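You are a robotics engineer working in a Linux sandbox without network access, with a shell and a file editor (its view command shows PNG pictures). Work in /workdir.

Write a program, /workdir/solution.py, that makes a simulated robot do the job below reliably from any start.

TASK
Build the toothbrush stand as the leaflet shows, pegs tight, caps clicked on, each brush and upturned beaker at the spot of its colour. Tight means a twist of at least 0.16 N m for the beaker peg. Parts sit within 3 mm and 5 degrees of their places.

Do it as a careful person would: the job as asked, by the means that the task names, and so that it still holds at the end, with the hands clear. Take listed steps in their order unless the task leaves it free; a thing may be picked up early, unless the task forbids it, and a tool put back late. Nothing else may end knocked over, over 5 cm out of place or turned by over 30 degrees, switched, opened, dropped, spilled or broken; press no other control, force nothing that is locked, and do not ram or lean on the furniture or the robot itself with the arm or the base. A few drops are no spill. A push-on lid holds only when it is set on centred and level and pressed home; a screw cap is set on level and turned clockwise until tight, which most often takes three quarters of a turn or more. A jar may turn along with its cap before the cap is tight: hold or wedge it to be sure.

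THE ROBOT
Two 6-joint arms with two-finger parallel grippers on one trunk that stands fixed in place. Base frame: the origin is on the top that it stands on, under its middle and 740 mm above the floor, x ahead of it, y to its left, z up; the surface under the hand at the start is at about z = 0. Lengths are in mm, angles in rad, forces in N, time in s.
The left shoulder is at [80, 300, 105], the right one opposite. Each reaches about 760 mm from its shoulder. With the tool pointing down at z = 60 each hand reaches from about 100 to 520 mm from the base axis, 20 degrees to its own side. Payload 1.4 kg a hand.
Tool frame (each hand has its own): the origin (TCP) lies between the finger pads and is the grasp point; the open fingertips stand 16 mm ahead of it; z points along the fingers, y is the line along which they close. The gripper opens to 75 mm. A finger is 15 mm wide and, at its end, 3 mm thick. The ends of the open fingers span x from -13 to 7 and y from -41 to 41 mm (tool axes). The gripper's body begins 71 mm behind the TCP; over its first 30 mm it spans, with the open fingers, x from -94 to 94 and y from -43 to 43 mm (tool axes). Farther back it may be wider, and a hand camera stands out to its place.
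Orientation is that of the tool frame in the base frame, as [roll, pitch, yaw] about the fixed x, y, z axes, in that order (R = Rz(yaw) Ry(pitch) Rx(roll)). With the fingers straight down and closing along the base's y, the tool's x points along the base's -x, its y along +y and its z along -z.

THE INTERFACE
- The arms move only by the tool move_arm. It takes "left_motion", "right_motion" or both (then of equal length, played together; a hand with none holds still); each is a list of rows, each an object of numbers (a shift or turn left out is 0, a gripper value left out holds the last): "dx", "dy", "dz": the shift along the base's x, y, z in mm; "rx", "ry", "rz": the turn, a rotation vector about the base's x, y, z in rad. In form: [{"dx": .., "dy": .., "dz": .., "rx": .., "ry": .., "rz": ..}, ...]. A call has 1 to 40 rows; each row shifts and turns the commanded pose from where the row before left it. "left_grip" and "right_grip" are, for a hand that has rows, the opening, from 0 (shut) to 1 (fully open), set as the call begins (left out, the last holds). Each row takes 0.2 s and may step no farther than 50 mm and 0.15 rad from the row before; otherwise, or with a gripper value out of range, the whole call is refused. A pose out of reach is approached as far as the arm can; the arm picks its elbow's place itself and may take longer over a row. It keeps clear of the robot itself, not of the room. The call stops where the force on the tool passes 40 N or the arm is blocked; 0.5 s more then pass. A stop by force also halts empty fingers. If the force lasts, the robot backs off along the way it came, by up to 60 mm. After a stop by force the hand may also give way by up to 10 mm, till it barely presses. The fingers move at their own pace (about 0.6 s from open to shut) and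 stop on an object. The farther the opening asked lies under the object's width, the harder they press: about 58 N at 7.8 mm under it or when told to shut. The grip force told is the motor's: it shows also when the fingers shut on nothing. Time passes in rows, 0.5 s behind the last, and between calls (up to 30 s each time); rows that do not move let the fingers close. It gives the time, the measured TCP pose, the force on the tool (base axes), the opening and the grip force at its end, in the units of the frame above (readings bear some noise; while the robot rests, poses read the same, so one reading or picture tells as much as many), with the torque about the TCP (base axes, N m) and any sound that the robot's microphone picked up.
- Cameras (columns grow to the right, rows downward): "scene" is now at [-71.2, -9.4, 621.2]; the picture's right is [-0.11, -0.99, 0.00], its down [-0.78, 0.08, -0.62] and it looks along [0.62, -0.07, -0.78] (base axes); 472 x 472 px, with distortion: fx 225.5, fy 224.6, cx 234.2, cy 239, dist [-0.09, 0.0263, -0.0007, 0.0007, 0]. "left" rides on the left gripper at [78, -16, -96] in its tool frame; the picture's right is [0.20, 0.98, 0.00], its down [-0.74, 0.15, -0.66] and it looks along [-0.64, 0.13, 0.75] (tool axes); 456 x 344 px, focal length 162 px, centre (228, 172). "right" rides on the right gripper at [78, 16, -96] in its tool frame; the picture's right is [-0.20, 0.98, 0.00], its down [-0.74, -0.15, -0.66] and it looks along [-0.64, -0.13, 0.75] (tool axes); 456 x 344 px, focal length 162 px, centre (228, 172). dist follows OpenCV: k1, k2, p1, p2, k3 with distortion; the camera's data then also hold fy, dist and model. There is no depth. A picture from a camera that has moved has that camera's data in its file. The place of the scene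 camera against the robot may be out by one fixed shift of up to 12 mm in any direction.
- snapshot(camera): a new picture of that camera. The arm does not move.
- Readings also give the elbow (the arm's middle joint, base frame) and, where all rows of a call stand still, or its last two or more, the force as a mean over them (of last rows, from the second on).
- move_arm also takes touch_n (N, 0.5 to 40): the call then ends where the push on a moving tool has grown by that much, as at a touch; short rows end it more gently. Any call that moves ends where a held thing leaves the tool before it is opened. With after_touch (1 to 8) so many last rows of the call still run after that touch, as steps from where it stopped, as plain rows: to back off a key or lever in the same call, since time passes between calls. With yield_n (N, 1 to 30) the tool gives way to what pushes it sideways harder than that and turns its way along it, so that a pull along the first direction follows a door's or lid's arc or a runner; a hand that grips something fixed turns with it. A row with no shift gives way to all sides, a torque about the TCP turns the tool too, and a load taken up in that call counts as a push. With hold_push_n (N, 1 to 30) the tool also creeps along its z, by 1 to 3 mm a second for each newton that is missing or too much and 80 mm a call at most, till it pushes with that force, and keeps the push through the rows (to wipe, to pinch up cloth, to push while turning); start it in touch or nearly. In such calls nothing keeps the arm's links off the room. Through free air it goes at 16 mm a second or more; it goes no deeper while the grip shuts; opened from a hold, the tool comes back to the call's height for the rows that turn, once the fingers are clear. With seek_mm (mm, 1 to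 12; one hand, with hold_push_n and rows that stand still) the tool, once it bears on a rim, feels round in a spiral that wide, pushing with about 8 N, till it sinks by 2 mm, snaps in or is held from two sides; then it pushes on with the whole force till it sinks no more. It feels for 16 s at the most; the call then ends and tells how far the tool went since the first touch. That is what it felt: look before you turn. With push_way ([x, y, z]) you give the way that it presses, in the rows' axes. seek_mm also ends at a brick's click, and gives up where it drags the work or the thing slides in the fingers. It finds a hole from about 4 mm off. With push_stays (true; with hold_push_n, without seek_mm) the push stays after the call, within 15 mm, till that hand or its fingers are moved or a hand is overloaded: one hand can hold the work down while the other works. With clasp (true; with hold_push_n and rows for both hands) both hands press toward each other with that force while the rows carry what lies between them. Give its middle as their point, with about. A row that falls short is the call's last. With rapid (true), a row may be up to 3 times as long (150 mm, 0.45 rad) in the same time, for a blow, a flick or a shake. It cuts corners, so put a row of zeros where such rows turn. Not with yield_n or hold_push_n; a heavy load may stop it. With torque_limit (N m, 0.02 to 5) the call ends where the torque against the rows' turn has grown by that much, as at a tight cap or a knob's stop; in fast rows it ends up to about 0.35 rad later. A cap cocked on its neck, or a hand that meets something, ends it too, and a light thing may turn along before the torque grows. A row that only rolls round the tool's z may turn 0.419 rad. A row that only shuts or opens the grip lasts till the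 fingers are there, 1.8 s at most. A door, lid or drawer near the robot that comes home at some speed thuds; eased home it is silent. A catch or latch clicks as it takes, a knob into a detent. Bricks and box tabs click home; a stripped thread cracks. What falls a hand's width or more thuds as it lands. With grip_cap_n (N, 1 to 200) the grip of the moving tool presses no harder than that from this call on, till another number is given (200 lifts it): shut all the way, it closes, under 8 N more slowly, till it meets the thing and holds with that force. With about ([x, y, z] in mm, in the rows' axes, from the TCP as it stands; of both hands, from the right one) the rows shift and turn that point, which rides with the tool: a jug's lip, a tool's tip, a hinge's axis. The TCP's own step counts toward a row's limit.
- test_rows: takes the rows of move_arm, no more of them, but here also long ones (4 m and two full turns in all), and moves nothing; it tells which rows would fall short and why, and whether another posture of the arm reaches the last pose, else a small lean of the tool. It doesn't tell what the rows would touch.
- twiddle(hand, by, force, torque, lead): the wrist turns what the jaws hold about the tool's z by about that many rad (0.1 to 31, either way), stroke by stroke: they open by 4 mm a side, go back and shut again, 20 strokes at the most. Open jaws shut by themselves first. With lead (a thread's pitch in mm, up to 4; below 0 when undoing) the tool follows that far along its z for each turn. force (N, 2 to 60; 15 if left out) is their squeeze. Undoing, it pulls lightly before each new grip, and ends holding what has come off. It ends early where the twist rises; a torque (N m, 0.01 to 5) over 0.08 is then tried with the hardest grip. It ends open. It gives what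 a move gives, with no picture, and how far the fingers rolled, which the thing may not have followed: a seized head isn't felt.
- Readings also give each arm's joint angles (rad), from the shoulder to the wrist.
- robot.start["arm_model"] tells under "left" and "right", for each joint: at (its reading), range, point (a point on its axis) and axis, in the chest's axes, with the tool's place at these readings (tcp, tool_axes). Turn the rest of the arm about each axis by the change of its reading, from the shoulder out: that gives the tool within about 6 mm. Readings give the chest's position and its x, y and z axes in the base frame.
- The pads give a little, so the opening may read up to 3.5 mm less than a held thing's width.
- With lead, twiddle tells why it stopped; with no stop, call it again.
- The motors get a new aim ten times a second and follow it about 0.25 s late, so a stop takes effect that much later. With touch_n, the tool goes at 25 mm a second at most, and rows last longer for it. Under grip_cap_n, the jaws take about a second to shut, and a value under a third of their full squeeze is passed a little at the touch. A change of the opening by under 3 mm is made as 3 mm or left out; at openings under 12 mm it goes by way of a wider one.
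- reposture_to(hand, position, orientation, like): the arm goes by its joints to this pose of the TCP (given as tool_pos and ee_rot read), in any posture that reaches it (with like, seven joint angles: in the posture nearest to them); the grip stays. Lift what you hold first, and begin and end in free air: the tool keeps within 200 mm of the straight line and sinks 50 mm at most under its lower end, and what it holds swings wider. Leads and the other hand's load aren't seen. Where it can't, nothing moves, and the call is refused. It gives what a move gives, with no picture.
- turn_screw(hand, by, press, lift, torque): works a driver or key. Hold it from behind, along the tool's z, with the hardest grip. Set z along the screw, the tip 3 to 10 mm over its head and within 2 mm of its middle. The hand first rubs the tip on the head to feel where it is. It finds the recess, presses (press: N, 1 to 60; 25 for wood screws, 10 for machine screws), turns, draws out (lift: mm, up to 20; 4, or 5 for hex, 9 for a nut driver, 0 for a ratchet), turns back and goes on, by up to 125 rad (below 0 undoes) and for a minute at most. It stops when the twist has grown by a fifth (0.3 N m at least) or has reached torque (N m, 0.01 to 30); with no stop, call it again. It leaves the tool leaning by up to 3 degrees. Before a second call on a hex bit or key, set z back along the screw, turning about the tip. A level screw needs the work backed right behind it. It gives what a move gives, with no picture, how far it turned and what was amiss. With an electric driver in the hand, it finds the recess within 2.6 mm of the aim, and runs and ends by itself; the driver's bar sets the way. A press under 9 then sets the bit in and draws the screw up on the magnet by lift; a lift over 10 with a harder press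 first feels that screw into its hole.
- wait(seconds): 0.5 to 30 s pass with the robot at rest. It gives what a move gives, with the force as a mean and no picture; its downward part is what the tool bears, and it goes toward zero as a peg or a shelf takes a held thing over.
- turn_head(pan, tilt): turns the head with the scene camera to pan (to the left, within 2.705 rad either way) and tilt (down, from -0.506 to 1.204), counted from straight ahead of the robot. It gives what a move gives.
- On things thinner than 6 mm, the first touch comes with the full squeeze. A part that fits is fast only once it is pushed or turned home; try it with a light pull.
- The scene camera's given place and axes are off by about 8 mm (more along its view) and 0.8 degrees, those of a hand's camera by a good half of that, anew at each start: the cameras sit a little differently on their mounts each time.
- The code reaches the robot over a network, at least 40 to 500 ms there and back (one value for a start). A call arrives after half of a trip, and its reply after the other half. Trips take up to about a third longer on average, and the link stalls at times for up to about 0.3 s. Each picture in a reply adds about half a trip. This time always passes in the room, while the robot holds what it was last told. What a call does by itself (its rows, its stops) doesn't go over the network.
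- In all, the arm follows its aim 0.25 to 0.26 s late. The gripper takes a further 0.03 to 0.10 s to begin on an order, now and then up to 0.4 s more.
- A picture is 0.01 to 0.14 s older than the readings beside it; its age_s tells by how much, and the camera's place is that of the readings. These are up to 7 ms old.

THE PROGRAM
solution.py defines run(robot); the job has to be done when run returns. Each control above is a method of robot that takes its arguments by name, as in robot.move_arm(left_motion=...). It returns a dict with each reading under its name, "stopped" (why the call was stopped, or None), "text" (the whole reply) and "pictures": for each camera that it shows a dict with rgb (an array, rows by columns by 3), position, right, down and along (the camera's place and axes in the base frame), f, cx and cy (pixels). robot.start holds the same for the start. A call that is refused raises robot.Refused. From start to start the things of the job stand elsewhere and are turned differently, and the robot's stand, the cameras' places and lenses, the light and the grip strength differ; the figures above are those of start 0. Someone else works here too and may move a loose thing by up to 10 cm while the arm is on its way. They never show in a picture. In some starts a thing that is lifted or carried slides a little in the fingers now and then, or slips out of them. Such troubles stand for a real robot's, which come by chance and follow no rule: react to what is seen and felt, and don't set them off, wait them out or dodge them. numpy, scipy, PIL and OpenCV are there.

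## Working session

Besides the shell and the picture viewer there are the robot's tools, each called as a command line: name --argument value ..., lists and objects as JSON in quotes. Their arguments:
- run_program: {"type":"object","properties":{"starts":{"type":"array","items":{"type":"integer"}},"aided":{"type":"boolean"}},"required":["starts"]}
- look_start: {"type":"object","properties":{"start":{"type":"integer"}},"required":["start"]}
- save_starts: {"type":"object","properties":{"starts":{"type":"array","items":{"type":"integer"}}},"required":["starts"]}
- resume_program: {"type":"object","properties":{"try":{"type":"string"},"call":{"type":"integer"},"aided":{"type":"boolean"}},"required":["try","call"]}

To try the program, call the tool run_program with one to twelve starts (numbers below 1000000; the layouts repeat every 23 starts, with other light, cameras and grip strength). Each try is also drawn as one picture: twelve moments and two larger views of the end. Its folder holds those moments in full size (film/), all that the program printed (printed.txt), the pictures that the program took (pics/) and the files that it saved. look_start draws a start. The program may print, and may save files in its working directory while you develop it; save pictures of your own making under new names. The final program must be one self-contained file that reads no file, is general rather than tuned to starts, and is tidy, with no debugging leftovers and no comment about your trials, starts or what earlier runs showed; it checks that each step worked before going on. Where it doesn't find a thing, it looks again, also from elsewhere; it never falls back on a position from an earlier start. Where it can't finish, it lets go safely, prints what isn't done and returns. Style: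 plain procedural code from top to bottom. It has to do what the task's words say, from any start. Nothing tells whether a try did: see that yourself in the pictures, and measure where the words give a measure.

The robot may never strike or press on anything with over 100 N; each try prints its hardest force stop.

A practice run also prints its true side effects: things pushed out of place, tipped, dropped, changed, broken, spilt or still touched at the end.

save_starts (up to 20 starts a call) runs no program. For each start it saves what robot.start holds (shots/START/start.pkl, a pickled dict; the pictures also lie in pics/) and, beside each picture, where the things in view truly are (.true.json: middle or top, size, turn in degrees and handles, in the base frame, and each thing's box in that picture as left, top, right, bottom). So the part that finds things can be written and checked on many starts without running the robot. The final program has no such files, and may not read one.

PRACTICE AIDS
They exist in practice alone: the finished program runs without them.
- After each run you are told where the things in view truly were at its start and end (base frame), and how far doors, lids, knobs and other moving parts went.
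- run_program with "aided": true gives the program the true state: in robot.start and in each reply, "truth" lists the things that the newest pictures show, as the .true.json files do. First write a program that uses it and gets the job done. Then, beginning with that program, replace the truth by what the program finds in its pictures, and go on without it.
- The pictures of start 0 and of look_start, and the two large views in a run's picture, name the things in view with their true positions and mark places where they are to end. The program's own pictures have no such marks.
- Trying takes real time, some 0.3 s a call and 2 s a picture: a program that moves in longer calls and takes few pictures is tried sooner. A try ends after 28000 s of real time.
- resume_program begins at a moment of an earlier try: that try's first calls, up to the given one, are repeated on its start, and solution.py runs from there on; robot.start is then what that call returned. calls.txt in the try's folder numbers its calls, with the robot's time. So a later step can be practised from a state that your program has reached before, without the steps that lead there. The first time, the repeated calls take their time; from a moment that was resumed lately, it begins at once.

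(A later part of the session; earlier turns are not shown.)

```bash
cd /workdir; grep "^move\|^Setback\|^placed\|END\|^click" runs/018_start3/log.txt | cut -c1-150; cat dev/t8.py; cat dev/fakebot.py
```

```text
move dish white right tilt -15 cost 7.3 [253. -60.  15.] t=58
placed dish white 0.6 0.024 [0.2 0.5 0.2] q 0.97 t=99
move post wood left tilt 0 cost 5.7 [254.  26.   8.] t=99
placed post wood 0.5 0.007 [ 0.4 -0.2 -0.4] q 0.96 t=141
move post wood left tilt 22 cost 5.9 [ 252. -146.    7.] t=141
placed post wood 0.3 0.005 [ 0.  -0.1 -0.3] q 1.00 t=177
move bridge wood right tilt 0 cost 6.7 [253. -60. 101.] t=177
placed bridge wood 0.6 0.001 [ 0.   0.3 -0.5] q 0.96 t=214
move cap dark left tilt 7 cost 7.3 [254.  26. 113.] t=214
clicked False -2.5
placed cap dark 3.2 0.002 [ 1.1 -0.6 -3. ] q 1.00 t=255
move cap dark right tilt 0 cost 7.2 [ 252. -146.  113.] t=255
clicked False -2.4
placed cap dark 2.3 0.024 [ 1.  -0.1 -2.1] q 1.00 t=301
move peg white left tilt -68 cost 14.9 [360.  10.   0.] t=301
move peg white right tilt 0 cost 5.9 [ 251. -205.   21.] t=336
placed peg white 1.1 0.002 [ 0.2  0.3 -1.1] q 0.91 t=528
move peg white left tilt 90 cost 19.1 [452. 177.  14.] t=528
move peg white right tilt -45 cost 12.7 [360. 100.   0.] t=570
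move peg white left tilt 0 cost 5.9 [254.  85.  21.] t=611
placed peg white 0.4 0.009 [-0.1 -0.3  0.3] q 0.75 t=777
move beaker green right tilt 22 cost 6.4 [255.  85.  32.] t=777
placed beaker green 1.3 0.033 [-0.6  0.6  1. ] q 0.94 t=821
move beaker orange left tilt 45 cost 7.4 [ 251. -206.   31.] t=821
placed beaker orange 2.6 0.011 [ 1.1 -1.2  2.1] q 0.91 t=864
Setback: the beaker does not sit right
move beaker orange right tilt 22 cost 7.2 [ 251. -205.   31.] t=864
placed beaker orange 3.0 0.030 [-0.3  2.9  0.4] q 0.97 t=903
Setback: the beaker does not sit right
move beaker orange right tilt -30 cost 7.6 [ 251. -205.   31.] t=903
placed beaker orange 5.5 0.045 [-1.7  2.6 -4.5] q 0.88 t=938
Setback: the beaker does not sit right
END t=938 cpu=49
from fake import *
for s in (range(23) if sys.argv[1]=='all' else map(int,sys.argv[1].split(','))):
    m,v=truth_world(s);W=m.world;W.spots=np.eye(6);foot=m.named('foot')[0];o='';t0=time.time()
    if len(sys.argv)>2:
        R=np.random.default_rng(int(sys.argv[2]))
        for a in W.arms: a.errors[:6]=R.normal(size=6)*[.01,.015,.025,.045,.02,.045]
    for step in m.places():
      o+=' | '+step[0][0];n=0
      while [x for x in m.tasks_of(step) if x[0].pose is not None]:
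        T=[x for x in m.tasks_of(step) if x[0].pose is not None];n+=1
        try:
            if n>12: raise m.Setback('')
            mv=m.choose(T);a=mv.arm;t=mv.thing;o+=' %s%.0f:%.1f'%(a.side[0],np.degrees(mv.tilt),mv.cost)
            tool=t.pose@mv.grasp
            if m.route(a,m.joints_for(a,tool@m.shift(z=-mv.back)),mv.opening) is None: o+=' NOROUTE1'
            a.joints=m.joints_for(a,m.shift(z=t.joint.lift)@tool);a.held=t;t.holder=a;t.pose=np.linalg.inv(mv.grasp);t.handled=True
            if m.route(a,m.joints_for(a,m.shift(z=mv.joint.lift)@mv.goal@mv.grasp),mv.width) is None: o+=' NOROUTE2'
            a.held=t.holder=None;t.pose=mv.goal;a.joints=m.joints_for(a,mv.goal@mv.grasp@m.shift(z=-mv.back))
            if m.route(a,a.rest,mv.opening) is None: o+=' NOROUTE3'
            a.joints=a.rest;t.joint,t.stops,t.place=mv.joint,mv.stops,mv.place
        except m.Setback as e:
            o+=' FAIL';t,place=T[0];t.place=place;t.pose=foot.pose@place;t.handled=True
    print(s,'%.0fs'%(time.time()-t0),o,flush=True)
"""offline stand-in: python fakebot.py start [seed] [trouble]; runs /workdir/solution.py"""
from fake import *
import os,runpy
from scipy.spatial.transform import Rotation as Rot
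inv=np.linalg.inv
COL=dict(table=(0,0,0),cream=(.42,.03,.4),white=(.31,.01,.5),paper=(.34,.0,.35),dark=(.2,0,-1.2),wood=(.82,.08,-.05),green=(.18,.38,-.3),orange=(1.4,.08,-.1),yellow=(1.5,.5,0),pink=(.5,-.33,.1),red=(1.3,-.45,-.5),wall=(.17,-.01,.1))
def rgb(p):
    a,g,l=np.array(COL[p])+[-.42,0,4.65];m=l-g/3
    return np.exp([m+a/2,m+g,m-a/2])-4
class Refused(Exception): pass
class Fake:
    Refused=Refused
    def __init__(s,start,seed,trouble):
        s.m,s.v0=truth_world(start);m=s.m;s.W=W=m.world;s.R=R=np.random.default_rng(seed);s.t=0;s.trouble=trouble
        s.st=pickle.load(open(f'/workdir/shots/{start}/start.pkl','rb'));W.scene.pose=m.twist(R.normal(size=6)*[6,6,6,.01,.01,.01]);W.spots=np.eye(6)
        W.things=[t for t in W.things if t.pose is not None]
        s.places=[(n,m.named('foot')[0].pose@p) for st in m.places() for n,_,p in st]+[('brush',m.named('rack')[0].pose@m.shift(x,0,4)) for x in(-60,-20,20,60)]
        for a in W.arms:
            a.joints=m.solve(a.shoulder,a.command);a.errors[:6]=R.normal(size=6)*[.008,.012,.02,.04,.015,.04];a.errors[12:]=0
            a.base.pose=m.shift(*(a.command-m.tool_now(a))[:3,3]*[1,.3,0.2])@a.base.pose;a.mount.pose=a.mount.pose@m.twist(R.normal(size=6)*[3,3,3,.006,.006,.006])
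        s.start=dict(s.reply(),pictures={c:s.render(c) for c in('scene','left','right')})
    def reply(s,stopped=None,text=''):
        r=dict(time_s=s.t,stopped=stopped,text=text)
        for a in s.W.arms:
            T=s.m.chain(a.shoulder,a.joints)[6];h=a.side
            r.update({h+'_tool_pos':T[:3,3].tolist(),h+'_ee_rot':Rot.from_matrix(T[:3,:3]).as_euler('xyz').tolist(),h+'_finger_gap':a.gap,h+'_force':[0,0,0],h+'_grasp_force':0,h+'_wrist_torque':[0,0,0.7*(a.held is not None and a.held.name=='peg')]})
        return r
    def render(s,c):
        m=s.m;a=next((a for a in s.W.arms if a.side==c),None);p=dict(s.st['pictures'][c])
        if a:
            G=m.chain(a.shoulder,a.joints)[6]@a.given_mount;p.update(position=G[:3,3],right=G[:3,0],down=G[:3,1],along=G[:3,2])
        v=m.Bag(arm=a,given=m.given_pose(p),focal=np.array([p['f'],p.get('fy',p['f'])]),middle=np.array([p['cx'],p['cy']])-.5,lens=np.array(p.get('dist',[0.]*5)),joints={b.side:b.joints for b in s.W.arms},
            hands={b.side:m.Bag(name='hand',paint='dark',solids=m.hand_solids(b.gap),gap=b.gap,holder=b,pose=np.eye(4),slot=None) for b in s.W.arms})
        H,Wd=np.shape(p['rgb'])[:2];Hc=210 if a else H;S=m.stage(v);eye=m.eye_of(v)[0];S.things=[e for e in S.things if e[0].name!='wall']
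        def shade(px):
            rays=m.rays_of(v,px);d,o=m.first_hits(S.things,rays)
            w=rays@eye[:3,:3].T;dt=eye[2,3]/np.maximum(-w[:,2],1e-4);L=m.carry(inv(m.named('foot')[0].pose),eye[:3,3]+w*dt[:,None])
            out=np.where(((abs(L[:,0])<760)&(L[:,1]<510)&(L[:,1]>-400))[:,None],rgb('table'),rgb('wall'))
            for n,(t,P) in enumerate(S.things):
                k=np.flatnonzero(o==n)
                if not len(k): continue
                X=m.carry(inv(P),rays[k]*d[k,None]);B=[b for b in t.solids if b.role!='mark']
                D=np.concatenate([np.where(((X@b.normals.T-b.offsets).max(1)<.01)[:,None],X@b.normals.T-b.offsets,-99) for b in B],1)
                N=np.concatenate([b.normals for b in B])[D.argmax(1)]@(eye@P)[:3,:3].T;col=np.tile(rgb(t.paint),(len(k),1))
                for b in t.solids:
                    if b.role=='mark':
                        ins=(X@b.normals.T-b.offsets).max(1)<(.8 if t.name=='brush' else .01);sp=np.linalg.norm(m.SPOTS-b.centre,axis=1)
                        col[ins]=rgb(m.SPOT_PAINTS[sp.argmin()]) if t.name=='foot' and sp.min()<2 else rgb('white') if t.name=='brush' else rgb('dark')
                out[k]=col*(.85+.15*N[:,2:]+.05*N[:,:1])
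            u=m.unit(rays);al=u@S.centres.T;hit=(((S.centres**2).sum(1)-al**2<(S.radii*.85)**2)&(al>0)&(al<(np.minimum(d,dt)*np.linalg.norm(rays,axis=1))[:,None])).any(1)
            out[hit]=rgb('dark');return out
        g=np.stack(np.meshgrid(np.arange(0,Wd,2),np.arange(0,Hc,2)),-1).astype(float)
        im=shade(g.reshape(-1,2)+.5).reshape(len(g),-1,3).repeat(2,0).repeat(2,1)
        e=(cv2.dilate(im,np.ones((5,5)))-cv2.erode(im,np.ones((5,5)))).max(2)>4;px=np.argwhere(e)[:,::-1].astype(float)
        im[e]=(sum((shade(px+o)/255)**2.2 for o in((-.37,-.12),(.12,-.37),(.37,.12),(-.12,.37)))/4)**(1/2.2)*255
        full=np.tile(rgb('dark'),(H,Wd,1));full[:Hc]=im
        p['rgb']=np.clip(cv2.GaussianBlur((full/255)**2.2,(0,0),.5)**(1/2.2)*255+s.R.normal(size=full.shape),0,255).astype(np.uint8);return p
    def snapshot(s,camera):
        s.t+=.5;p=s.render(camera);cv2.imwrite('last_%s.png'%camera,p['rgb'][...,::-1]);return dict(pictures={camera:p},text='')
    def arm(s,h): return next(a for a in s.W.arms if a.side==h)
    def grip(s,a,gap):
        m=s.m;T=m.tool_now(a)
        if a.held and gap>a.gap+1:
            t=a.held;t.pose=T@t.pose;a.held=t.holder=None
            for n,P in s.places:
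                E=inv(P)@t.pose
                if n==t.name and np.linalg.norm(E[:2,3])<15 and -30<E[2,3]<12:
                    print('   [fake] placed',n,E[:3,3].round(1));t.pose=P@m.turn(2,np.arctan2(E[1,0],E[0,0]))@m.shift(z=-8*(n=='brush' and P[2,3]>10));break
            else: t.pose=m.shift(z=-m.carry(t.pose,t.points)[:,2].min())@t.pose
        elif a.held: return
        if gap<a.gap-3:
            for t in s.W.things:
                if not t.kind.holds or t.holder: continue
                X=m.carry(inv(T)@t.pose,m.surface_points(t.solids,3)) if np.linalg.norm(m.middle_of(t)-T[:3,3])<110 else np.zeros((0,3))
                X=X[(X[:,2]<15)&(X[:,2]>-20)&(X[:,0]<8)&(X[:,0]>-14)&(abs(X[:,1])<a.gap/2+1)]
                if len(X) and np.ptp(X[:,1])>max(gap,5):
                    gap=np.ptp(X[:,1])-1;t.pose=m.shift(y=-(X[:,1].max()+X[:,1].min())/2)@inv(T)@t.pose;t.holder=a;a.held=t;break
        a.gap=gap
    def step(s,a):
        m=s.m;aim=m.solve(a.shoulder,a.command)
        if np.isnan(aim).any() or abs(aim[3])>1.537 or abs(aim[5])>2.06: print('   [fake] OUT OF REACH',aim);return
        before=a.joints;a.joints=np.clip(a.joints,aim-m.FRICTION,aim+m.FRICTION);s.t+=.2
        if a.held:
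            t=a.held;P=m.tool_now(a)@t.pose;low=m.carry(P,t.points)[:,2].min()
            T=m.shift(z=max(-low,0))@m.tool_now(a)
            for n,G in s.places:
                z=P[2,3]-G[2,3]+8*(n=='brush' and G[2,3]>10)
                if n==t.name and np.linalg.norm((inv(G)@P)[:2,3])<15 and -40<z<0:
                    E=inv(G)@P;T=G@m.shift(z=-8*(n=='brush' and G[2,3]>10))@m.turn(2,np.arctan2(E[1,0],E[0,0]))@inv(t.pose);low=-1
            if low<0: a.joints=m.joints_for(a,T,.2,0)
        return before
    def move_arm(s,**kw):
        m=s.m;s.t+=.7
        for a in s.W.arms:
            rows=kw.get(a.side+'_motion')
            if rows is None: continue
            assert 1<=len(rows)<=40
            if a.side+'_grip' in kw: s.grip(a,75*kw[a.side+'_grip'])
            Q=[];m.other_arm(a).rest=m.other_arm(a).joints
            if 'hold_push_n' in kw:
                P=m.tool_now(a)@(a.held.pose if a.held else np.eye(4))
                d=min([P[2,3]-G[2,3] for n,G in s.places if a.held and n==a.held.name and np.linalg.norm((inv(G)@P)[:2,3])<3]+[5])
                a.joints=m.joints_for(a,m.shift(z=-d)@m.tool_now(a),.2,0);a.command=m.chain(a.shoulder,a.joints)[6]
                return s.reply(text='heard: a click')
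            for r in rows:
                d=np.array([r.get(k,0) for k in('dx','dy','dz','rx','ry','rz')]);assert np.linalg.norm(d[:3])<=50 and np.linalg.norm(d[3:])<=.15,d
                a.command=m.pose_of(m.twist(d)[:3,:3]@a.command[:3,:3],a.command[:3,3]+d[:3]);s.step(a);Q.append(a.joints)
                if a.held and m.tool_now(a)[2,3]>70 and np.linalg.norm(d[:2])>20 and s.R.random()<.02*s.trouble:
                    t=a.held;p=m.tool_now(a)[:2,3]+s.R.normal(size=2)*30;a.held=t.holder=None;a.gap=0;rest=t.kind.rests[s.R.integers(len(t.kind.rests))]
                    s.put(t,p,rest);print('   [fake] DROP',t.name,m.middle_of(t).round());a.command=m.chain(a.shoulder,a.joints)[6]
                    return s.reply('the held thing left the tool')
            c=m.clearance(a,Q,a.gap,ignoring=None)
            if c.min()<-4 and len(rows)>1: print('   [fake] CLEARANCE',c.min().round(1))
            if len(rows)>8 and s.R.random()<.03*s.trouble:
                L=[t for t in s.W.things if t.kind.holds and not t.holder and t.pose[2,3]<16 and m.distances(m.middle_of(t)[None],m.named('foot')[0])[0]>10 and t.name not in m.FIXTURES]
                if L: t=L[s.R.integers(len(L))];s.put(t,m.middle_of(t)[:2]+s.R.normal(size=2)*50,m.shift(*-t.pose[:2,3])@t.pose);print('   [fake] MOVED',t.name,m.middle_of(t).round())
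        return s.reply(text='a click')
    def put(s,t,p,rest):
        m=s.m
        for k in range(500):
            t.pose=m.shift(*(p+s.R.normal(size=2)*k))@m.turn(2,s.R.uniform(-3,3))@m.shift(*-m.carry(rest,t.points).mean(0)[:2])@rest
            if min(m.distances(m.carry(t.pose,t.points),o).min() for o in m.obstacles() if o is not t)>12: break
    def reposture_to(s,hand,position,orientation):
        a=s.arm(hand);a.command=s.m.pose_of(Rot.from_euler('xyz',orientation).as_matrix(),np.array(position));s.step(a);return s.reply()
    def twiddle(s,hand,**kw):
        a=s.arm(hand);s.grip(a,a.gap+8);s.t+=15;return s.reply(text='the twist reached the torque')
    def wait(s,seconds): s.t+=seconds;return s.reply()
    def turn_head(s,pan,tilt): return s.reply()
if __name__=='__main__':
    A=list(map(int,sys.argv[1:]))+[0,0];os.chdir('/workdir');F=Fake(*A[:3]);code=open('solution.py').read();d='/tmp/fake%d'%A[0];os.makedirs(d,exist_ok=True);os.chdir(d)
    for f in glob.glob('*.pkl'): os.remove(f)
    import types;M=types.ModuleType('sol');open('sol.py','w').write(code);exec(compile(code,d+'/sol.py','exec'),M.__dict__);M.run(F)
```

```bash
cd /workdir; awk '/^move peg white left tilt 0 cost 5.9/,/^move peg white left tilt 68/' runs/018_start5/log.txt | cut -c1-210 | head -80; echo; awk '/^move peg white right tilt 0 cost 6.0/,/^move beaker/' runs/018_start5/log.txt | cut -c1-130 | awk 'NR<25 || NR%6==0'
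```

```text
move peg white left tilt 0 cost 5.9 [257.  84.  21.] t=465
#240  look left leaf10/0 hold8/1 peg9/1 peg9/1
#242  look left leaf10/0 hold9/1 peg8/1 peg9/1
    reach [ 1.8  2.1 -0.4]
    gap 34.8 57.6
#246  look left leaf10/0 hold8/0 peg9/2 peg9/0
    held [ 1.36   0.063  0.166 -0.021  0.006  0.   ] 34.8
#248  look left foot9/1 leaf10/0 hold9/0 brid10/0 peg7/1 cap8/1
    held [ 1.315 -0.068  0.11  -0.021  0.007 -0.001] 34.8
#250    shifted foot [-1.16  1.65  0.26 -0.    0.    0.  ]
    shifted holder [-1.43  1.02  0.08 -0.   -0.    0.  ]
  look left foot9/0 leaf10/0 hold9/0 brid10/0 peg7/0 cap8/1
    held [ 1.321 -0.091  0.072 -0.02   0.007 -0.   ] 34.8
    peck [-2.7  2.1  9.3  1.   4.1  5.5] [ 2. -3.  9.] t=492
    rub [-2.3  1.5  9.7  6.4 -3.2 -2.3] [-1.  1.  4.] t=495
    peck [ 0.2  0.5  4.4 -7.9  0.3  6.2] [ 0. -1.  1.] t=499
    turn 1.35 twist 0.12 [    2.6    -2.1     2.1     3.5   -25.7 -1346.4] [-0. -4.  8.] t=507
    turn -0.68 twist 0.09 [  7.5   3.4  -2.1   4.3 -25.8 682.6] [-2.  1.  1.] t=522
    turn 1.35 twist 0.10 [    3.4    -8.7    -2.6   -21.2   -40.2 -1345.3] [ 1. -3.  5.] t=527
    turn -0.68 twist 0.07 [  6.3   2.6  -2.    1.2 -17.3 678.8] [-3.  2.  1.] t=543
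    turn 1.35 twist 0.08 [    2.7    -7.8    -2.5   -21.8   -37.2 -1346.9] [ 0. -5.  5.] t=547
    turn -0.68 twist 0.09 [  6.2   1.3  -2.2  -5.7 -22.  686.6] [-2.  2.  3.] t=563
    turn 1.35 twist 0.08 [    2.1    -5.9    -2.4   -17.8   -31.8 -1343.2] [ 0. -4.  5.] t=567
    turn -0.68 twist 0.06 [  6.6   1.7  -2.6  -3.7 -19.1 684.7] [-3.  2.  2.] t=584
    turn 1.35 twist 0.12 [    2.8    -7.4    -2.9   -19.9   -35.2 -1340.8] [ 0. -5.  4.] t=588
    turn -0.68 twist 0.07 [  6.5   1.2  -1.5  -5.1 -23.9 684.6] [-2.  2.  2.] t=604
    turn 1.35 twist 0.07 [    2.5    -5.6    -1.4   -12.1   -30.5 -1337.1] [ 0. -3.  6.] t=608
    turn -0.68 twist 0.07 [  7.1   1.8  -2.8  -4.7 -29.2 686.5] [-3.  2.  3.] t=624
    turn 1.35 twist 0.21 [    0.1     0.8    -5.6   -12.1   -18.1 -1318. ] [ 3. -4.  3.] t=629
      #291 move_arm stopped in row 20 (left hand): the held thing left the tool; the commanded pose is now the measured one ['stopped in row 20 (left hand): the held thing left the tool; the commanded pose is n
Setback: the peg slipped out of the fingers
== checkpoint 292 t=647 cpu=29
#293  look scene foot9/3 leaf10/1 rack9/0 hold9/0 post!7/0 brus8/0 brus7/0 brus9/0 brus8/0 brid8/2 dish9/1 beak9/0 beak9/0 peg8/0 cap10/1 cap10/1
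#295  look left foot9/1 hold9/0 post7/0 brid9/0 dish9/0 peg8/0 peg8/1 cap10/0
#296  look scene foot9/0 leaf8/2 rack9/0 hold9/0 post!7/0 brus8/0 brus7/0 brus9/0 brus8/0 brid8/1 dish10/0 beak10/0 beak10/0 peg8/0 peg8/0 cap10/0 cap10/0
move peg white left tilt 0 cost 6.3 [257.  85.  20.] t=651
#298  look left foot10/2 leaf10/1 hold8/1 brid8/2 peg8/1 cap9/1
#300  look left foot10/0 leaf10/1 hold7/0 brid8/1 peg8/1 cap7/0
    reach [-0.6 -1.4  0.5]
    gap 34.3 58.0
    turn 1.35 twist 0.22 [    0.8     2.     -4.8    12.1     4.2 -1327.4] [ 2. -4.  3.] t=675
    turn -0.68 twist 0.30 [  1.7   0.8  -4.7  -5.6 -10.3 702.5] [-1.  3. -0.] t=692
    turn -2.79 twist 0.52 [   1.6    1.4   -2.1  -10.3   -4.7 2834.1] [-4.  0. 14.] t=701
    turn -2.75 twist 0.96 [   1.6    1.6   -2.1   -9.9   -9.2 2829.1] [-6.  0. 11.] t=702
#318  look left foot10/2 leaf10/1 hold8/0 brid9/1 peg8/1 cap9/1
placed peg white 1.3 0.002 [-0.   0.2 -1.3] q 0.87 t=707
== checkpoint 318 t=707 cpu=32
#319  look scene foot9/0 leaf9/2 rack9/0 hold10/0 post!8/0 brus8/0 brus7/0 brus9/0 brus8/0 brid8/0 dish10/0 beak10/0 beak10/0 peg8/0 peg8/0 cap10/0 cap10/0
move peg white left tilt 68 cost 12.5 [120. -80.   0.] t=707

move peg white right tilt 0 cost 6.0 [ 256. -206.   20.] t=750
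#339  look right foot9/1 post10/0 brid10/1 dish9/0 peg8/2 cap10/0
#341  look right foot9/1 post9/0 brid9/0 dish10/0 peg8/0 cap8/0
    reach [-0.5 -1.3 -1.6]
    gap 34.3 57.8
#345  look right foot9/1 post10/0 brid9/1 dish10/0 peg7/1 cap8/0
    held [-0.685 -0.094 -2.075  0.011 -0.004  0.   ] 34.3
#347  look right foot9/1 leaf10/0 rack9/1 brus7/1 peg!5/0 cap10/0
    held [-0.665 -0.083 -2.065  0.011 -0.004  0.   ] 34.3
#349  look right foot9/1 leaf10/0 rack8/1 brus8/0 peg!5/0 cap10/2
    held [-0.688 -0.076 -2.071  0.011 -0.004  0.   ] 34.3
    peck [ -0.   -2.6  10.5  -8.2 -10.3  -3.6] [ 3.  1. 11.] t=785
    rub [ 0.6 -2.6 10.3  2.  -8.5 -4.6] [1. 1. 7.] t=787
    peck [  2.1   0.9  10.4  -3.1 -11.    8.2] [ 2.  1. 10.] t=792
    rub [ 1.4  0.4 10.6  8.8 -7.6 -1.8] [ 0. -1.  5.] t=794
#356  look right foot9/1 leaf10/0 rack9/1 brus8/0 peg!5/1 cap10/0
    held [-0.686 -0.085 -2.071  0.011 -0.004  0.   ] 34.3
    peck [ -0.3   0.3   3.2  -8.6 -13.   -0.5] [ 0. -1.  3.] t=799
    turn 0.41 twist 0.12 [  -0.     0.     0.9   -2.5   -5.7 -400.2] [-4.  1.  6.] t=805
    turn 0.41 twist 0.06 [  -0.2   -0.1   -0.3   -7.5   -6.6 -404. ] [-3. -1.  4.] t=814
    turn 0.41 twist 0.08 [  -0.6   -0.2   -0.4   -4.8   -3.7 -396.9] [-3. -1.  4.] t=822
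    turn 0.41 twist 0.07 [  -0.3   -1.    -0.8   -8.4   -0.3 -394.8] [-3.  0.  5.] t=831
    turn 0.41 twist 0.11 [   0.5   -1.8   -1.1  -10.1  -10.1 -400.2] [-4. -0.  4.] t=840
    turn 0.41 twist 0.06 [  -0.8   -2.1   -1.9  -15.5   -1.4 -402. ] [-4.  1.  4.] t=849
    turn 0.41 twist 0.10 [   1.8   -3.8   -1.6  -18.2  -14.9 -402.6] [-4. -2.  3.] t=901
    turn 0.41 twist 0.11 [   0.8   -4.3   -2.6  -21.7  -11.  -401.4] [-2. -0.  4.] t=954
    turn 0.41 twist 0.07 [   0.8   -4.7   -2.1  -21.2  -10.  -402.4] [-4. -2.  4.] t=1006
    turn 0.41 twist 0.09 [  -0.2   -4.1   -1.5  -19.4   -6.4 -402.2] [-3. -2.  3.] t=1057
placed peg white 2.0 0.003 [-1.7 -1.1 -0. ] q 0.81 t=1086
```

```bash
cd /workdir; cp -r src v/src_bak3; cat dev/ed.py; cat dev/fake.py; cat dev/x8.py; grep -n "^move\|^Setback\|checkpoint" runs/018_start1/log.txt | head -30; awk '/^move bridge/,/^Setback/' runs/018_start1/log.txt | head -24 | cut -c1-150
```

```text
def sub(f,a,b):
    f='/workdir/src/'+f.removesuffix('.py')+'.py' if '/' not in f else f
    s=open(f).read(); assert s.count(a)==1,(f,s.count(a),a); open(f,'w').write(s.replace(a,b))
from h import *
def truth_world(s):
    """a world filled from the true places"""
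    m=load();st=pickle.load(open(f'/workdir/shots/{s}/start.pkl','rb'));m.set_up(m.Bag(start=st));W=m.world
    v=m.view_of('scene',st['pictures']['scene']);m.map_table(v);W.unseen=m.table_points()
    for n in('foot','leaflet'): m.find(m.named(n)[0],v)
    T={}
    for s2 in (s,s+23):
      for f in glob.glob(f'/workdir/shots/{s2}/pics/*.true.json'):
        for t in json.load(open(f))['things']:
            if 'centre' in t and 'size' in t: T[(t['name'],tuple(t['centre']))]=t
    turned=s%23 in(9,15,22);f=m.named('foot')[0];p=f.pose[:2,3]
    c=min([(258,-60),(258,-110),(208,-110),(211,199)],key=lambda c:np.linalg.norm(p-c));f.pose=m.shift(*c)@m.turn(2,np.radians(-135 if turned else -90))
    m.named('holder')[0].pose=f.pose@m.shift(-275,120);m.named('rack')[0].pose=f.pose@m.shift(315,107)
    for t in W.things:
        nm=(t.paint.replace('dark','black')+' ' if t.name in('brush','beaker') else '')+{'brush':'toothbrush'}.get(t.name,t.name)
        k=next((k for k in T if k[0].endswith(nm)),None)
        if k is None or t.name in('foot','rack','holder'):
            if t.pose is None: print('missing',nm)
            continue
        x=T.pop(k);R=m.turn(2,np.radians(x['yaw']))
        if t.name=='peg':
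            t.pose=m.shift(*x['centre'][:2])@R@m.turn(2,PEGYAW)@m.shift(-47.5)@t.kind.rests[0]
        else: t.pose=m.shift(*x['centre'][:2],x['foot_top_z'][0])@R
    back=510
    W.fixed.append(m.Bag(name="wall",paint=None,holder=None,pose=f.pose,solids=[m.box(0,back+50,0,900,2000,100),m.box(0,back-55,0,220,2000,110)]))
    W.interest=f.pose[:3,3]
    for a in W.arms: m.choose_rest(a);a.joints=a.rest
    for a in W.arms: m.choose_rest(a);a.joints=a.rest
    return m,v
PEGYAW=np.pi
if __name__=='__main__':
    ims=[]
    for s in (0,3):
        m,v=truth_world(s);a=[t.pose.copy() for t in m.named('peg')]
        for t in m.named('peg'): t.pose=None
        for t in m.named('peg'): 
            if m.find(t,v): print(s,m.middle_of(t),np.degrees(np.arctan2(t.pose[1,2],t.pose[0,2])))
        print([(p[:3,3],np.degrees(np.arctan2(p[1,2],p[0,2]))) for p in a])
def rep(arm,tag):
    s=arm.side;q=solve(arm.shoulder,pose_in(arm.reply,s))
    print("   ",tag,"j5 %.3f lag"%q[5],((arm.aim-arm.joints-arm.lag.mean(0))*1e3).round(),"miss",misses(arm)[0].round(1),"F",np.round(arm.reply[s+"_force"]),"T",arm.reply[s+"_wrist_torque"][2],"gap %.1f %.1f"%(arm.gap,arm.reply[s+"_grasp_force"]),"t=%.0f"%world.robot.time)
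def resume():
    arm=next(a for a in world.arms if a.held);move=arm.move;peg=arm.held;foot=named("foot")[0]
    believe(peg,inv(move.grasp),np.eye(6)*1e-3)
    def path(angles,f=0):
        P=joints_for(arm,shift(z=0.5)@goal_of(move)@turn(Z,angles)@move.grasp,0,0)
        return np.array([q+levers(arm,q,goal_of(move)[:3,3])@[0,0,-f]/STIFFNESS for q in P])
    lo,hi,at=-1.95,1.9,-0.2
    for stroke in range(4):
        glide(arm,path(np.linspace(at,hi,int((hi-at)/0.14)+2)[1:]));at=hi
        set_gap(arm,0,grip_cap_n=(8,8,16,200)[stroke]);rep(arm,"gripped")
        n=0
        while at>lo+0.05 and n<(99,99,99,14)[stroke]:
            n+=1
            step=(9,9,0.26,0.06)[stroke];to=max(at-step,lo)
            glide(arm,path(np.linspace(at,to,int((at-to)/0.135)+2)[1:],(0,0,8,15)[stroke]),free=False);at=to;rep(arm,"turn %.2f"%at)
        relax(arm);set_gap(arm,move.opening)
        if stroke>1: look(arm,foot);print("    foot",foot.sighting and (foot.sighting.quality,foot.sighting.surprise))
19:== checkpoint 31 t=70 cpu=6
21:move dish white left tilt 7 cost 7.6 [ 255. -110.   15.] t=70
53:== checkpoint 67 t=143 cpu=8
55:move post wood left tilt 0 cost 5.6 [255. -24.   8.] t=143
78:== checkpoint 94 t=194 cpu=11
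80:move post wood left tilt 30 cost 6.0 [ 254. -196.    8.] t=194
82:moved post [375. 136.  61.] [377. 192.  61.]
84:Setback: the post lies elsewhere than thought
85:== checkpoint 98 t=203 cpu=12
87:move post wood left tilt 30 cost 6.0 [ 254. -196.    8.] t=203
109:== checkpoint 124 t=254 cpu=14
111:move bridge wood right tilt 0 cost 6.7 [ 254. -111.  101.] t=254
190:Setback: the bridge does not go in
191:== checkpoint 213 t=440 cpu=18
258:Setback: the bridge does not go in
259:== checkpoint 291 t=596 cpu=21
move bridge wood right tilt 0 cost 6.7 [ 254. -111.  101.] t=254
#128  look right foot9/2 leaf10/0 rack8/0 brid9/1 beak10/2
#130  look right foot9/1 leaf10/0 brid9/2 beak10/0
    reach [ 0.3 -0.8  1.5]
    gap 33.0 51.6
#134  look right foot10/2 leaf10/0 rack9/1 brid8/1 beak10/0
    held [ 0.26   0.433  1.214  0.006  0.003 -0.004] 33.0
#136  look right foot9/2 leaf10/1 brid9/1
    held [ 0.079  0.53   1.097  0.007  0.006 -0.004] 33.0
#138  look right foot9/1 leaf10/1 brid8/2
    held [ 0.018  0.566  0.969  0.004  0.009 -0.003] 33.0
    peck [-3.7 -0.7 18.1 -3.  19.3  5.3] [ 0. -0.  4.] t=291
    rub [-3.6 -1.1 16.6 -3.7 18.   5.2] [1. 0. 2.] t=293
#141    shifted bridge [-0.54  0.29  0.41  0.02  0.04 -0.  ]
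  look right foot10/0 leaf10/1 brid8/1
    held [-0.23   0.536  0.584 -0.015  0.054  0.001] 33.0
    peck [-2.5 -0.2 18.5 -4.3 18.   1.4] [ 0. -1.  4.] t=300
    rub [-3.9 -0.6 16.3 -1.7 20.6  1.4] [0. 1. 1.] t=302
#146    shifted bridge [-0.45 -0.13  0.24 -0.01  0.05 -0.  ]
  look right foot9/0 leaf10/1 brid8/0
    held [-0.695  0.619  0.389 -0.002  0.104  0.003] 33.0
#149    shifted bridge [-0.09 -0.09 -0.01 -0.01  0.02  0.  ]
  look right foot9/1 leaf10/1 brid9/0
    held [-0.872  0.726  0.415  0.011  0.119  0.002] 33.0
```

```bash
cd /workdir; cat > v/e1.py <<'EOF'
import sys;sys.path.insert(0,'/workdir/dev')
from ed import sub
sub('h_move','''arm.clicked |= "click" in reply["text"]''','''arm.clicked |= "snap" in reply["text"] or "click" in reply["text"]''')
sub('y_setup','''loose=name != "leaflet",''','''loose=bool(kind.holds) or name == "foot",''')
sub('y_setup','''                                      points=kind.points, coarse=kind.coarse, holder=None, loose=bool(kind.holds) or name == "foot",
''','''                                      points=kind.points, coarse=kind.coarse, loose=bool(kind.holds) or name == "foot",
''')
sub('y_setup','''handled=False, threaded=False, place=None, support=None, sighting=None,
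                                      missed=[],''','''holder=None, handled=False, threaded=False, place=None, support=None,
                                      sighting=None, missed=[],''')
# rival search
sub('f_find','''def play_of(thing):''','''def weight_of(sighting):
    return sighting.count * sighting.quality ** 3 if sighting else 0


def play_of(thing):''')
sub('f_find','''def track(thing, view):
    """Looks for a thing where it is expected. True if seen, False if it is not there, None if it is out of sight."""''',
'''def track(thing, view, doubtful=0.45):
    """Looks for a thing where it is expected. True if seen, False if it is not there, None if it is out of sight."""''')
sub('f_find','''    if thing.loose and view.arm and not (convincing(sighting) and sighting.surprise < 3 and sighting.quality > 0.8):
        play = play_of(thing)
        shifted = fit(view, scenery, thing, pose, root_of(covariance + play @ play.T))
        if convincing(shifted) and merit(shifted) > merit(sighting) + 4:
            print("    shifted", thing.name, untwist(inv(pose) @ shifted.best).round(2))  # dev
            loosen(thing, play)
            sighting = shifted
    thing.sighting = sighting
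    if not convincing(sighting):
        return False
''','''    play = None
    if thing.loose and view.arm and not (convincing(sighting) and sighting.surprise < 3 and sighting.quality > 0.8):
        root = play_of(thing)
        shifted = fit(view, scenery, thing, pose, root_of(covariance + root @ root.T))
        if convincing(shifted) and merit(shifted) > merit(sighting) + 4:
            sighting, play = shifted, root
    thing.sighting = sighting
    if thing.loose and not thing.holder and thing.place is None and not (sighting and sighting.quality > doubtful) \\
            and find_again(thing, view, 1.5 * weight_of(sighting)):
        return True
    if not convincing(sighting):
        return False
    if play is not None:
        print("    shifted", thing.name, untwist(inv(pose) @ sighting.best).round(2))  # dev
        loosen(thing, play)
''')
sub('f_find','''def try_guesses(thing, view, poses, fixture=None):''','''def try_guesses(thing, view, poses, least, fixture=None):''')
sub('f_find','''        if convincing(sighting) and sighting.share > 0.25:
            results.append((sighting.count * sighting.quality ** 3, inv''','''        if convincing(sighting) and sighting.share > 0.25 and weight_of(sighting) > least:
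            results.append((weight_of(sighting), inv''')
sub('i_survey','def find(thing, view, near=None):','def find(thing, view, near=None, least=0):')
sub('i_survey','[support.pose @ pose], support)','[support.pose @ pose], least, support)')
sub('i_survey','''        return try_guesses(thing, view, [pose for pose in poses if all(norm(pose[:2, 3] - at) > 15 for at in taken)], fixture)''',
'''        poses = [pose for pose in poses if all(norm(pose[:2, 3] - at) > 15 for at in taken)]
        return try_guesses(thing, view, poses, least, fixture)''')
sub('i_survey','''pose[:2, Y] @ pose[:2, 3] > 0])''','''pose[:2, Y] @ pose[:2, 3] > 0], least)''')
sub('i_survey','''def find_again(thing, view):
    """A thing that is not where it was may have been moved; it stays on the map unless it turns up close by."""''','''def find_again(thing, view, least):
    """A thing that shows badly may have been moved; it stays where it is on the map unless it shows better close by."""''')
sub('i_survey','''carry(before, thing.points.mean(0)))
    for part''','''carry(before, thing.points.mean(0)), least)
    for part''')
sub('i_survey','''        if not view.arm or thing.holder or norm(middle_of(thing) - eye) < 520 or any(thing is t for t in first):
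            seen[id(thing)] = track(thing, view)
''','''        if thing.name == "foot" or any(thing is t for t in first):
            seen[id(thing)] = track(thing, view, 0.8)
        elif not view.arm or norm(middle_of(thing) - eye) < 520:
            seen[id(thing)] = track(thing, view)
''')
sub('i_survey','''    for thing in world.things:
        if seen.get(id(thing)) is False and thing.loose and not thing.holder and thing.place is None \\
                and not (thing.sighting and thing.sighting.quality > 0.45):
            seen[id(thing)] = find_again(thing, view)
''','')
# motion helpers
sub('h_move','''def levers(arm, joints, point):''','''def back_off(arm, distance):
    """Draws the tool back along itself, as far as the arm reaches."""
    path = joints_for(arm, tool_now(arm) @ shift(z=-np.linspace(0, distance, 2 + int(distance / 6))[1:]), 0.058, 0.4)
    if not np.isnan(path).all():
        glide(arm, path[~np.isnan(path[:, 0])])


def levers(arm, joints, point):''')
sub('h_move','''def press(arm, pose, force, rows=6):''','''def rub(arm, path, point, force):
    """Follows joint angles while bearing down with a force at a point."""
    glide(arm, [joints + levers(arm, joints, point) @ [0, 0, -force] / STIFFNESS for joints in path], free=False)


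def press(arm, pose, force, rows=6):''')
# steps
sub('k_steps','''            slide(arm, planned @ shift(z=-move.back))
            raise Setback("the %s lies''','''            back_off(arm, move.back - back)
            raise Setback("the %s lies''')
sub('k_steps','''        slide(arm, tool_now(arm) @ shift(z=-move.back))
        raise Setback("the fingers''','''        back_off(arm, move.back)
        raise Setback("the fingers''')
sub('k_steps','''def check_held(arm):
    thing = arm.held
    loosen(thing, 0.02 * play_of(thing))''','''def check_held(arm, slack=0.02):
    thing = arm.held
    loosen(thing, slack * play_of(thing))''')
s=open('/workdir/src/k_steps.py').read()
a=s.index('def let_go(arm):');b=s.index('# ---------------------------------------------------------------- fitting')
s=s[:a]+'''def hand_over(arm):
    """Counts the held thing as resting where it is now; if that is at its goal, then upright and at the goal's height."""
    move, thing, joint = arm.move, arm.held, arm.move.joint
    pose, goal = tool_now(arm) @ thing.pose, goal_of(move) @ shift(z=-joint.drop)
    if np.abs(misses(arm)).max() < 5:
        pose = pose_of(goal[:3, :3], np.r_[middle_of(thing, pose)[:2] - middle_of(thing, goal)[:2], 0] + goal[:3, 3])
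        root = doubt_of(pose, 1 + joint.play[0], 0.7, 0.008 + joint.play[1], 0.02 + joint.play[2], thing.points.mean(0))
    else:
        root = doubt_of(pose, 4, 4, 0.05, 0.05)
    arm.held = thing.holder = None
    believe(thing, pose, root, move.support)
    thing.joint, thing.stops = joint, move.stops


def let_go(arm):
    relax(arm)
    if arm.held:
        hand_over(arm)
    set_gap(arm, arm.move.opening)
    back_off(arm, arm.move.back)


'''+s[b:]
a=s.index('def pass_rim(arm, rim):');b=s.index('def lower(arm):')
s=s[:a]+'''def stir(arm, rim):
    """Rubs the bridge round on the pins. The posts sway along with it, so the circles have to be wide."""
    tool, middle = tool_for(arm, rim), goal_of(arm.move)[:3, 3] + [0, 0, rim]
    swoop(arm, tool, middle, 3)
    for radius in (0, 5, 7, 8, 6, 8):
        if radius:
            angles = RANDOM.uniform(0, 2 * PI) + RANDOM.choice([-0.7, 0.7]) * np.arange(15)
            radii = radius * np.r_[0.5, np.ones(12), 0.5, 0]
            sway = shift(radii * np.cos(angles), radii * np.sin(angles), tool_now(arm)[2, 3] - tool[2, 3]) \\
                @ shift(*middle) @ turn(Z, radii / 350 * np.sin(1.4 * angles)) @ shift(*-middle)
            rub(arm, reach(arm, sway @ tool), middle, 3.5)
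        if tool_now(arm)[2, 3] < tool[2, 3] - 2:
            check_held(arm, 0.25)
        state(arm, "stir %d" % radius)  # dev
        if height(arm) < rim - 2.5:
            return press(arm, shift(z=height(arm) - 5) @ goal_of(arm.move), [0, 0, -1])


def peck(arm, rim, attempt, lead):
    """Comes down on the opening, and tells by how much the next peck should aim off."""
    move, stray = arm.move, RANDOM.normal(0, min(0.15 * attempt, 1.5), 3) * [1, 1, 0]
    if move.joint.play[0] > 0.8:
        slide(arm, shift(*(lead + 2 * stray)) @ tool_for(arm, rim + 4), 3)
        slide(arm, shift(*(lead + 2 * stray)) @ tool_for(arm, rim - 5.5), 2.5, free=False)
    else:
        swoop(arm, shift(*(lead + stray)) @ tool_for(arm, rim), goal_of(move)[:3, 3] + [0, 0, rim], 4)
    state(arm, "peck")  # dev
    lead = lead - 0.6 * np.clip(misses(arm).mean(0) - stray, -3, 3) * [1, 1, 0]
    if height(arm) > rim - 4:
        press(arm, shift(*stray) @ shift(z=rim - 6) @ goal_of(move), [0, 0, -1])
        state(arm, "rub")  # dev
    return lead


def pass_rim(arm, rim):
    """Tries the opening until the held thing goes in."""
    joint, lead = arm.move.joint, np.zeros(3)
    long = len(joint.ends) > 1
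    for attempt in range(6 if long else 16):
        if attempt:
            draw_out(arm, rim)
        else:
            slide(arm, tool_for(arm, rim + 6))
        if long or attempt % 2 == 0:
            check_held(arm)
        if long:
            (tip_in if joint is JOINTS["dish"] else stir)(arm, rim)
            if height(arm) < rim - 2:
                check_held(arm, 0.1)
        else:
            lead = peck(arm, rim, attempt, lead)
        if height(arm) < rim - 3.5:
            return
    draw_out(arm, rim)
    raise Setback("the %s does not go in" % arm.held.name)


'''+s[b:]
a=s.index('def click_on(arm):');b=s.index('# ---------------------------------------------------------------- the job')
s=s[:a]+'''def click_on(arm):
    for force in (7, 14, 19, 24, 29, 35, 42):
        if not arm.clicked:
            press(arm, goal_of(arm.move), [0, 0, -force], 4)
            state(arm, "click")  # dev
    press(arm, goal_of(arm.move), [0, 0, -2], 3)
    print("clicked", arm.clicked, height(arm).round(1))  # dev
    if not arm.clicked:
        raise Setback("the cap does not click on")


def round_peg(arm, angles):
    """The postures that have the hand on the peg, turned clockwise by some angles."""
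    return joints_for(arm, goal_of(arm.move) @ turn(Z, -angles) @ shift(z=1) @ arm.move.grasp, 0.02, 0.05)


def turn_peg(arm, angles, force):
    """Turns the peg while pressing on it, which keeps the foot from turning along. Gives the twist."""
    rub(arm, round_peg(arm, angles), goal_of(arm.move)[:3, 3], force)
    print("    turn %.2f twist %.2f gap %.1f" % (angles[-1], arm.reply[arm.side + "_wrist_torque"][Z], arm.gap), ((tool_now(arm) @ inv(arm.move.grasp) @ shift(z=88))[:3, 3] - carry(goal_of(arm.move), [0, 0, 88])).round(1), np.round(arm.reply[arm.side + "_force"]), "t=%.0f" % world.robot.time)  # dev
    return arm.reply[arm.side + "_wrist_torque"][Z]


def stroke_of(arm):
    """The angles through which the hand has room to turn round the peg."""
    angles = np.arange(-30, 31) * 0.135
    path = round_peg(arm, angles)
    free = ~np.isnan(path[:, 0])
    free[free] = clearance(arm, path[free], arm.move.opening, ignoring=arm.move.thing) > 0
    runs = label(free)[0]
    angles = angles[free & (runs == runs[np.argmin(np.abs(angles) + 10 * ~free)])]
    if len(angles) < 7:
        raise Setback("no room to turn the peg")
    return angles


def grip_peg(arm, squeeze):
    set_gap(arm, 0, grip_cap_n=squeeze)
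    if arm.gap < arm.move.width - 6:
        raise Setback("the fingers did not close on the peg")


def tighten(arm, start):
    """Turns on in small steps with the hardest grip. True once the peg bears well over the twist that is asked."""
    grip_peg(arm, 200)
    return any(turn_peg(arm, np.array([angle]), 13) > 3.5 * TIGHT for angle in start + 0.045 * np.arange(1, 14))


def screw_on(arm):
    """Runs the peg down stroke by stroke, in a grip that slips when it seats, and then tightens it."""
    move, angles = arm.move, stroke_of(arm)
    stroke, turned, snug, twists = angles[angles > 0], 0, False, []
    while turned < 2 * THREAD:
        if snug or turned > 1.1 * THREAD:
            if tighten(arm, angles[0]):
                return
            stroke, turned = stroke[5:], turned + 0.6
        grip_peg(arm, 15)
        for part in np.array_split(stroke, 1 + len(stroke) // 16) if len(stroke) else []:
            twists.append(turn_peg(arm, part, 5))
            turned += 0.135 * len(part)
            snug = twists[-1] > min(np.median(twists) + 0.09, 2 * TIGHT) or arm.gap < move.width - 4
            if snug:
                break
        send(arm, [arm.joints + arm.lag.mean(0)] * 2, move.opening)
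        path = round_peg(arm, angles)
        glide(arm, path[:1 + travel(path, arm.joints).argmin()][::-1])
        if turned < 8:
            look(arm)
            glide(arm, round_peg(arm, angles[:1]))
        stroke = angles[1:]
    raise Setback("the peg does not get tight")


def deliver(arm):
    thing, joint = arm.held, arm.move.joint
    arm.clicked = False
    if not thing.threaded:
        bring(arm, joint.lift)
        for rim in joint.rims:
            pass_rim(arm, rim)
    if joint is JOINTS["cap"]:
        click_on(arm)
    elif joint is JOINTS["peg"]:
        if thing.threaded:
            arm.move.goal = arm.move.origin.goal
        press(arm, goal_of(arm.move), [0, 0, -3])
        hand_over(arm)
        thing.threaded = True
        try:
            screw_on(arm)
        except Setback:
            let_go(arm)
            raise
    elif joint.play[0] < 0.8:
        push_home(arm)
    elif not joint.drop:
        lower(arm)
    let_go(arm)


'''+s[b:]
open('/workdir/src/k_steps.py','w').write(s)
sub('i_survey','''def middle_of(thing):
    return carry(thing.pose, thing.points.mean(0))''','''def middle_of(thing, pose=None):
    return carry(thing.pose if pose is None else pose, thing.points.mean(0))''')
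sub('k_steps','shift(SPOTS[k, 0], 0, 31.5)','shift(SPOTS[k, 0], 0, 32.6)')
EOF
python v/e1.py
cat > dev/x9.py <<'EOF'
def resume():
    arm=next(a for a in world.arms if a.held);move=arm.move;rim=21;base=move.goal.copy();R=np.random.default_rng(5)
    for t in world.things: t.loose=bool(t.kind.holds) or t.name=="foot"
    for trial in range(8):
        check_held(arm)
        off=R.normal(size=3)*[1.2,1.2,0.008]*(trial>0)
        move.goal=base@shift(off[0],off[1])@turn(Z,off[2]);t0=world.robot.time
        slide(arm,tool_for(arm,rim+6))
        stir(arm,rim);check_held(arm,0.1)
        print("trial",trial,off.round(3),"ends",misses(arm)[:,2].round(1),"t %.0f"%(world.robot.time-t0),"pivot %.3f"%untwist(arm.held.pose@move.grasp)[4])
        move.goal=base
        draw_out(arm,rim);check_held(arm,0.1);slide(arm,tool_for(arm,rim+12))
EOF
python dev/build.py resume=runs/018_start1/st_0138.pkl exp=x9.py; ls runs/018_start1/st_013*; sed -n '134,141p' runs/018_start1/calls.txt | cut -c1-120
```

```text
runs/018_start1/st_0130.pkl
runs/018_start1/st_0134.pkl
runs/018_start1/st_0136.pkl
runs/018_start1/st_0138.pkl
134 277.7 s snapshot
135 284.8 s move_arm
136 285.2 s snapshot
137 287.0 s move_arm
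138 287.4 s snapshot
139 290.6 s move_arm
140 292.9 s move_arm
141 293.3 s snapshot
```

```bash
cd /workdir; cat dev/h.py; cat > dev/t8.py <<'EOF'
"""planner on true layouts: t8.py all|s1,s2 [seed] [only=step names]"""
from fake import *
ONLY=sys.argv[3].split(',') if len(sys.argv)>3 else None
for s in (range(23) if sys.argv[1]=='all' else map(int,sys.argv[1].split(','))):
    m,v=truth_world(s);W=m.world;foot=m.named('foot')[0];o='';t0=time.time()
    R=np.random.default_rng(int(sys.argv[2])*100+s)
    W.spots=np.eye(6)
    if int(sys.argv[2]):
        for a in W.arms: a.errors[:6]=R.normal(size=6)*[.008,.012,.02,.04,.015,.04]
    for step in m.places():
      W.steps=[step];o+=' | '+step[0][0][:4];n=0
      while [x for x in m.open_tasks() if x[0].pose is not None]:
        T=[x for x in m.open_tasks() if x[0].pose is not None];n+=1
        try:
            if n>14 or (ONLY and step[0][0] not in ONLY): raise m.Setback('')
            mv=m.choose(T);a=mv.arm;t=mv.thing;o+=' %s%.0f:%.0f'%(a.side[0],np.degrees(mv.tilt),mv.cost)
            tool=t.pose@mv.grasp;G=m.goal_of(mv)
            if m.route(a,m.joints_for(a,tool@m.shift(z=-mv.back)),mv.opening) is None: o+=' NOROUTE1'
            a.joints=m.joints_for(a,m.shift(z=t.joint.lift)@tool);a.held=t;a.move=mv;t.holder=a;t.pose=np.linalg.inv(mv.grasp);t.handled=True
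            if m.route(a,m.joints_for(a,m.shift(z=mv.joint.lift)@G@mv.grasp),mv.width) is None: o+=' NOROUTE2'
            a.held=t.holder=None;t.pose=G@m.shift(z=-mv.joint.drop);a.joints=m.joints_for(a,G@mv.grasp@m.shift(z=-mv.back))
            if mv.joint is m.JOINTS['peg']:
                try: o+='(%.1f)'%np.ptp(m.stroke_of(a))
                except m.Setback: o+=' NOSTROKE'
            if m.route(a,a.rest,mv.opening) is None: o+=' NOROUTE3'
            a.joints=a.rest;t.joint,t.stops,t.place=mv.joint,mv.stops,mv.place
        except m.Setback as e:
            t,place=T[0];t.place=place;t.pose=foot.pose@place;t.handled=True
            if not ONLY or step[0][0] in ONLY: o+=' FAIL-'+t.paint
    print(s,'%.0fs'%(time.time()-t0),o,flush=True)
EOF
cd dev; OMP_NUM_THREADS=1 nohup python t8.py all 0 > ../v/t8_0.txt 2>&1 &
sleep 45; cat /workdir/v/t8_0.txt
```

```text
import sys,glob,pickle,json,time,numpy as np,cv2
sys.path.insert(0,'/workdir/dev')
from mont import mont,snaps
np.set_printoptions(precision=2,suppress=True,linewidth=200)
def source(): return ''.join(open(f).read() for f in sorted(glob.glob('/workdir/src/*.py')))
def load():
    import types
    m=types.ModuleType('sol');open('/tmp/sol_cat.py','w').write(source());exec(compile(source(),'/tmp/sol_cat.py','exec'),m.__dict__);return m
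def overlay(m,view,sc=2,balls=False,crop=None):
    im=cv2.resize(view.rgb.astype(np.uint8),None,fx=sc,fy=sc,interpolation=cv2.INTER_CUBIC);s=m.stage(view)
    for t,p in s.things:
        if t.paint is None or t.name in('mast','pedestal'): continue
        e=m.visible_edges(view,s,t,p)
        if not len(e.pixels): continue
        off,f=m.match_edges(view,t.paint,e,1.5)
        for uv,o,k in zip(e.pixels,off,f): cv2.circle(im,tuple(map(int,np.round((uv+.5)*sc-.5))),1 if sc>2 else 0,(0,255,0) if k and abs(o)<.8 else (255,0,0),-1)
    if balls:
        for c,r in zip(s.centres,s.radii):
            if c[2]>30: cv2.circle(im,tuple(map(int,(m.pixels_of(view,c)+.5)*sc)),int(r/np.linalg.norm(c)*view.focal[0]*sc*np.linalg.norm(c)/c[2]),(255,255,0),1)
    return im[:int(crop*sc)] if crop else im
0 28s  | dish l0:7 | post l0:6 l22:6 | brid r0:7 | cap r0:7 l-7:7 | peg l60:12 r0:6(4.2) FAIL-white | beak r22:7 r22:7 | brus r60:7 r60:8 r75:9 r75:9
```

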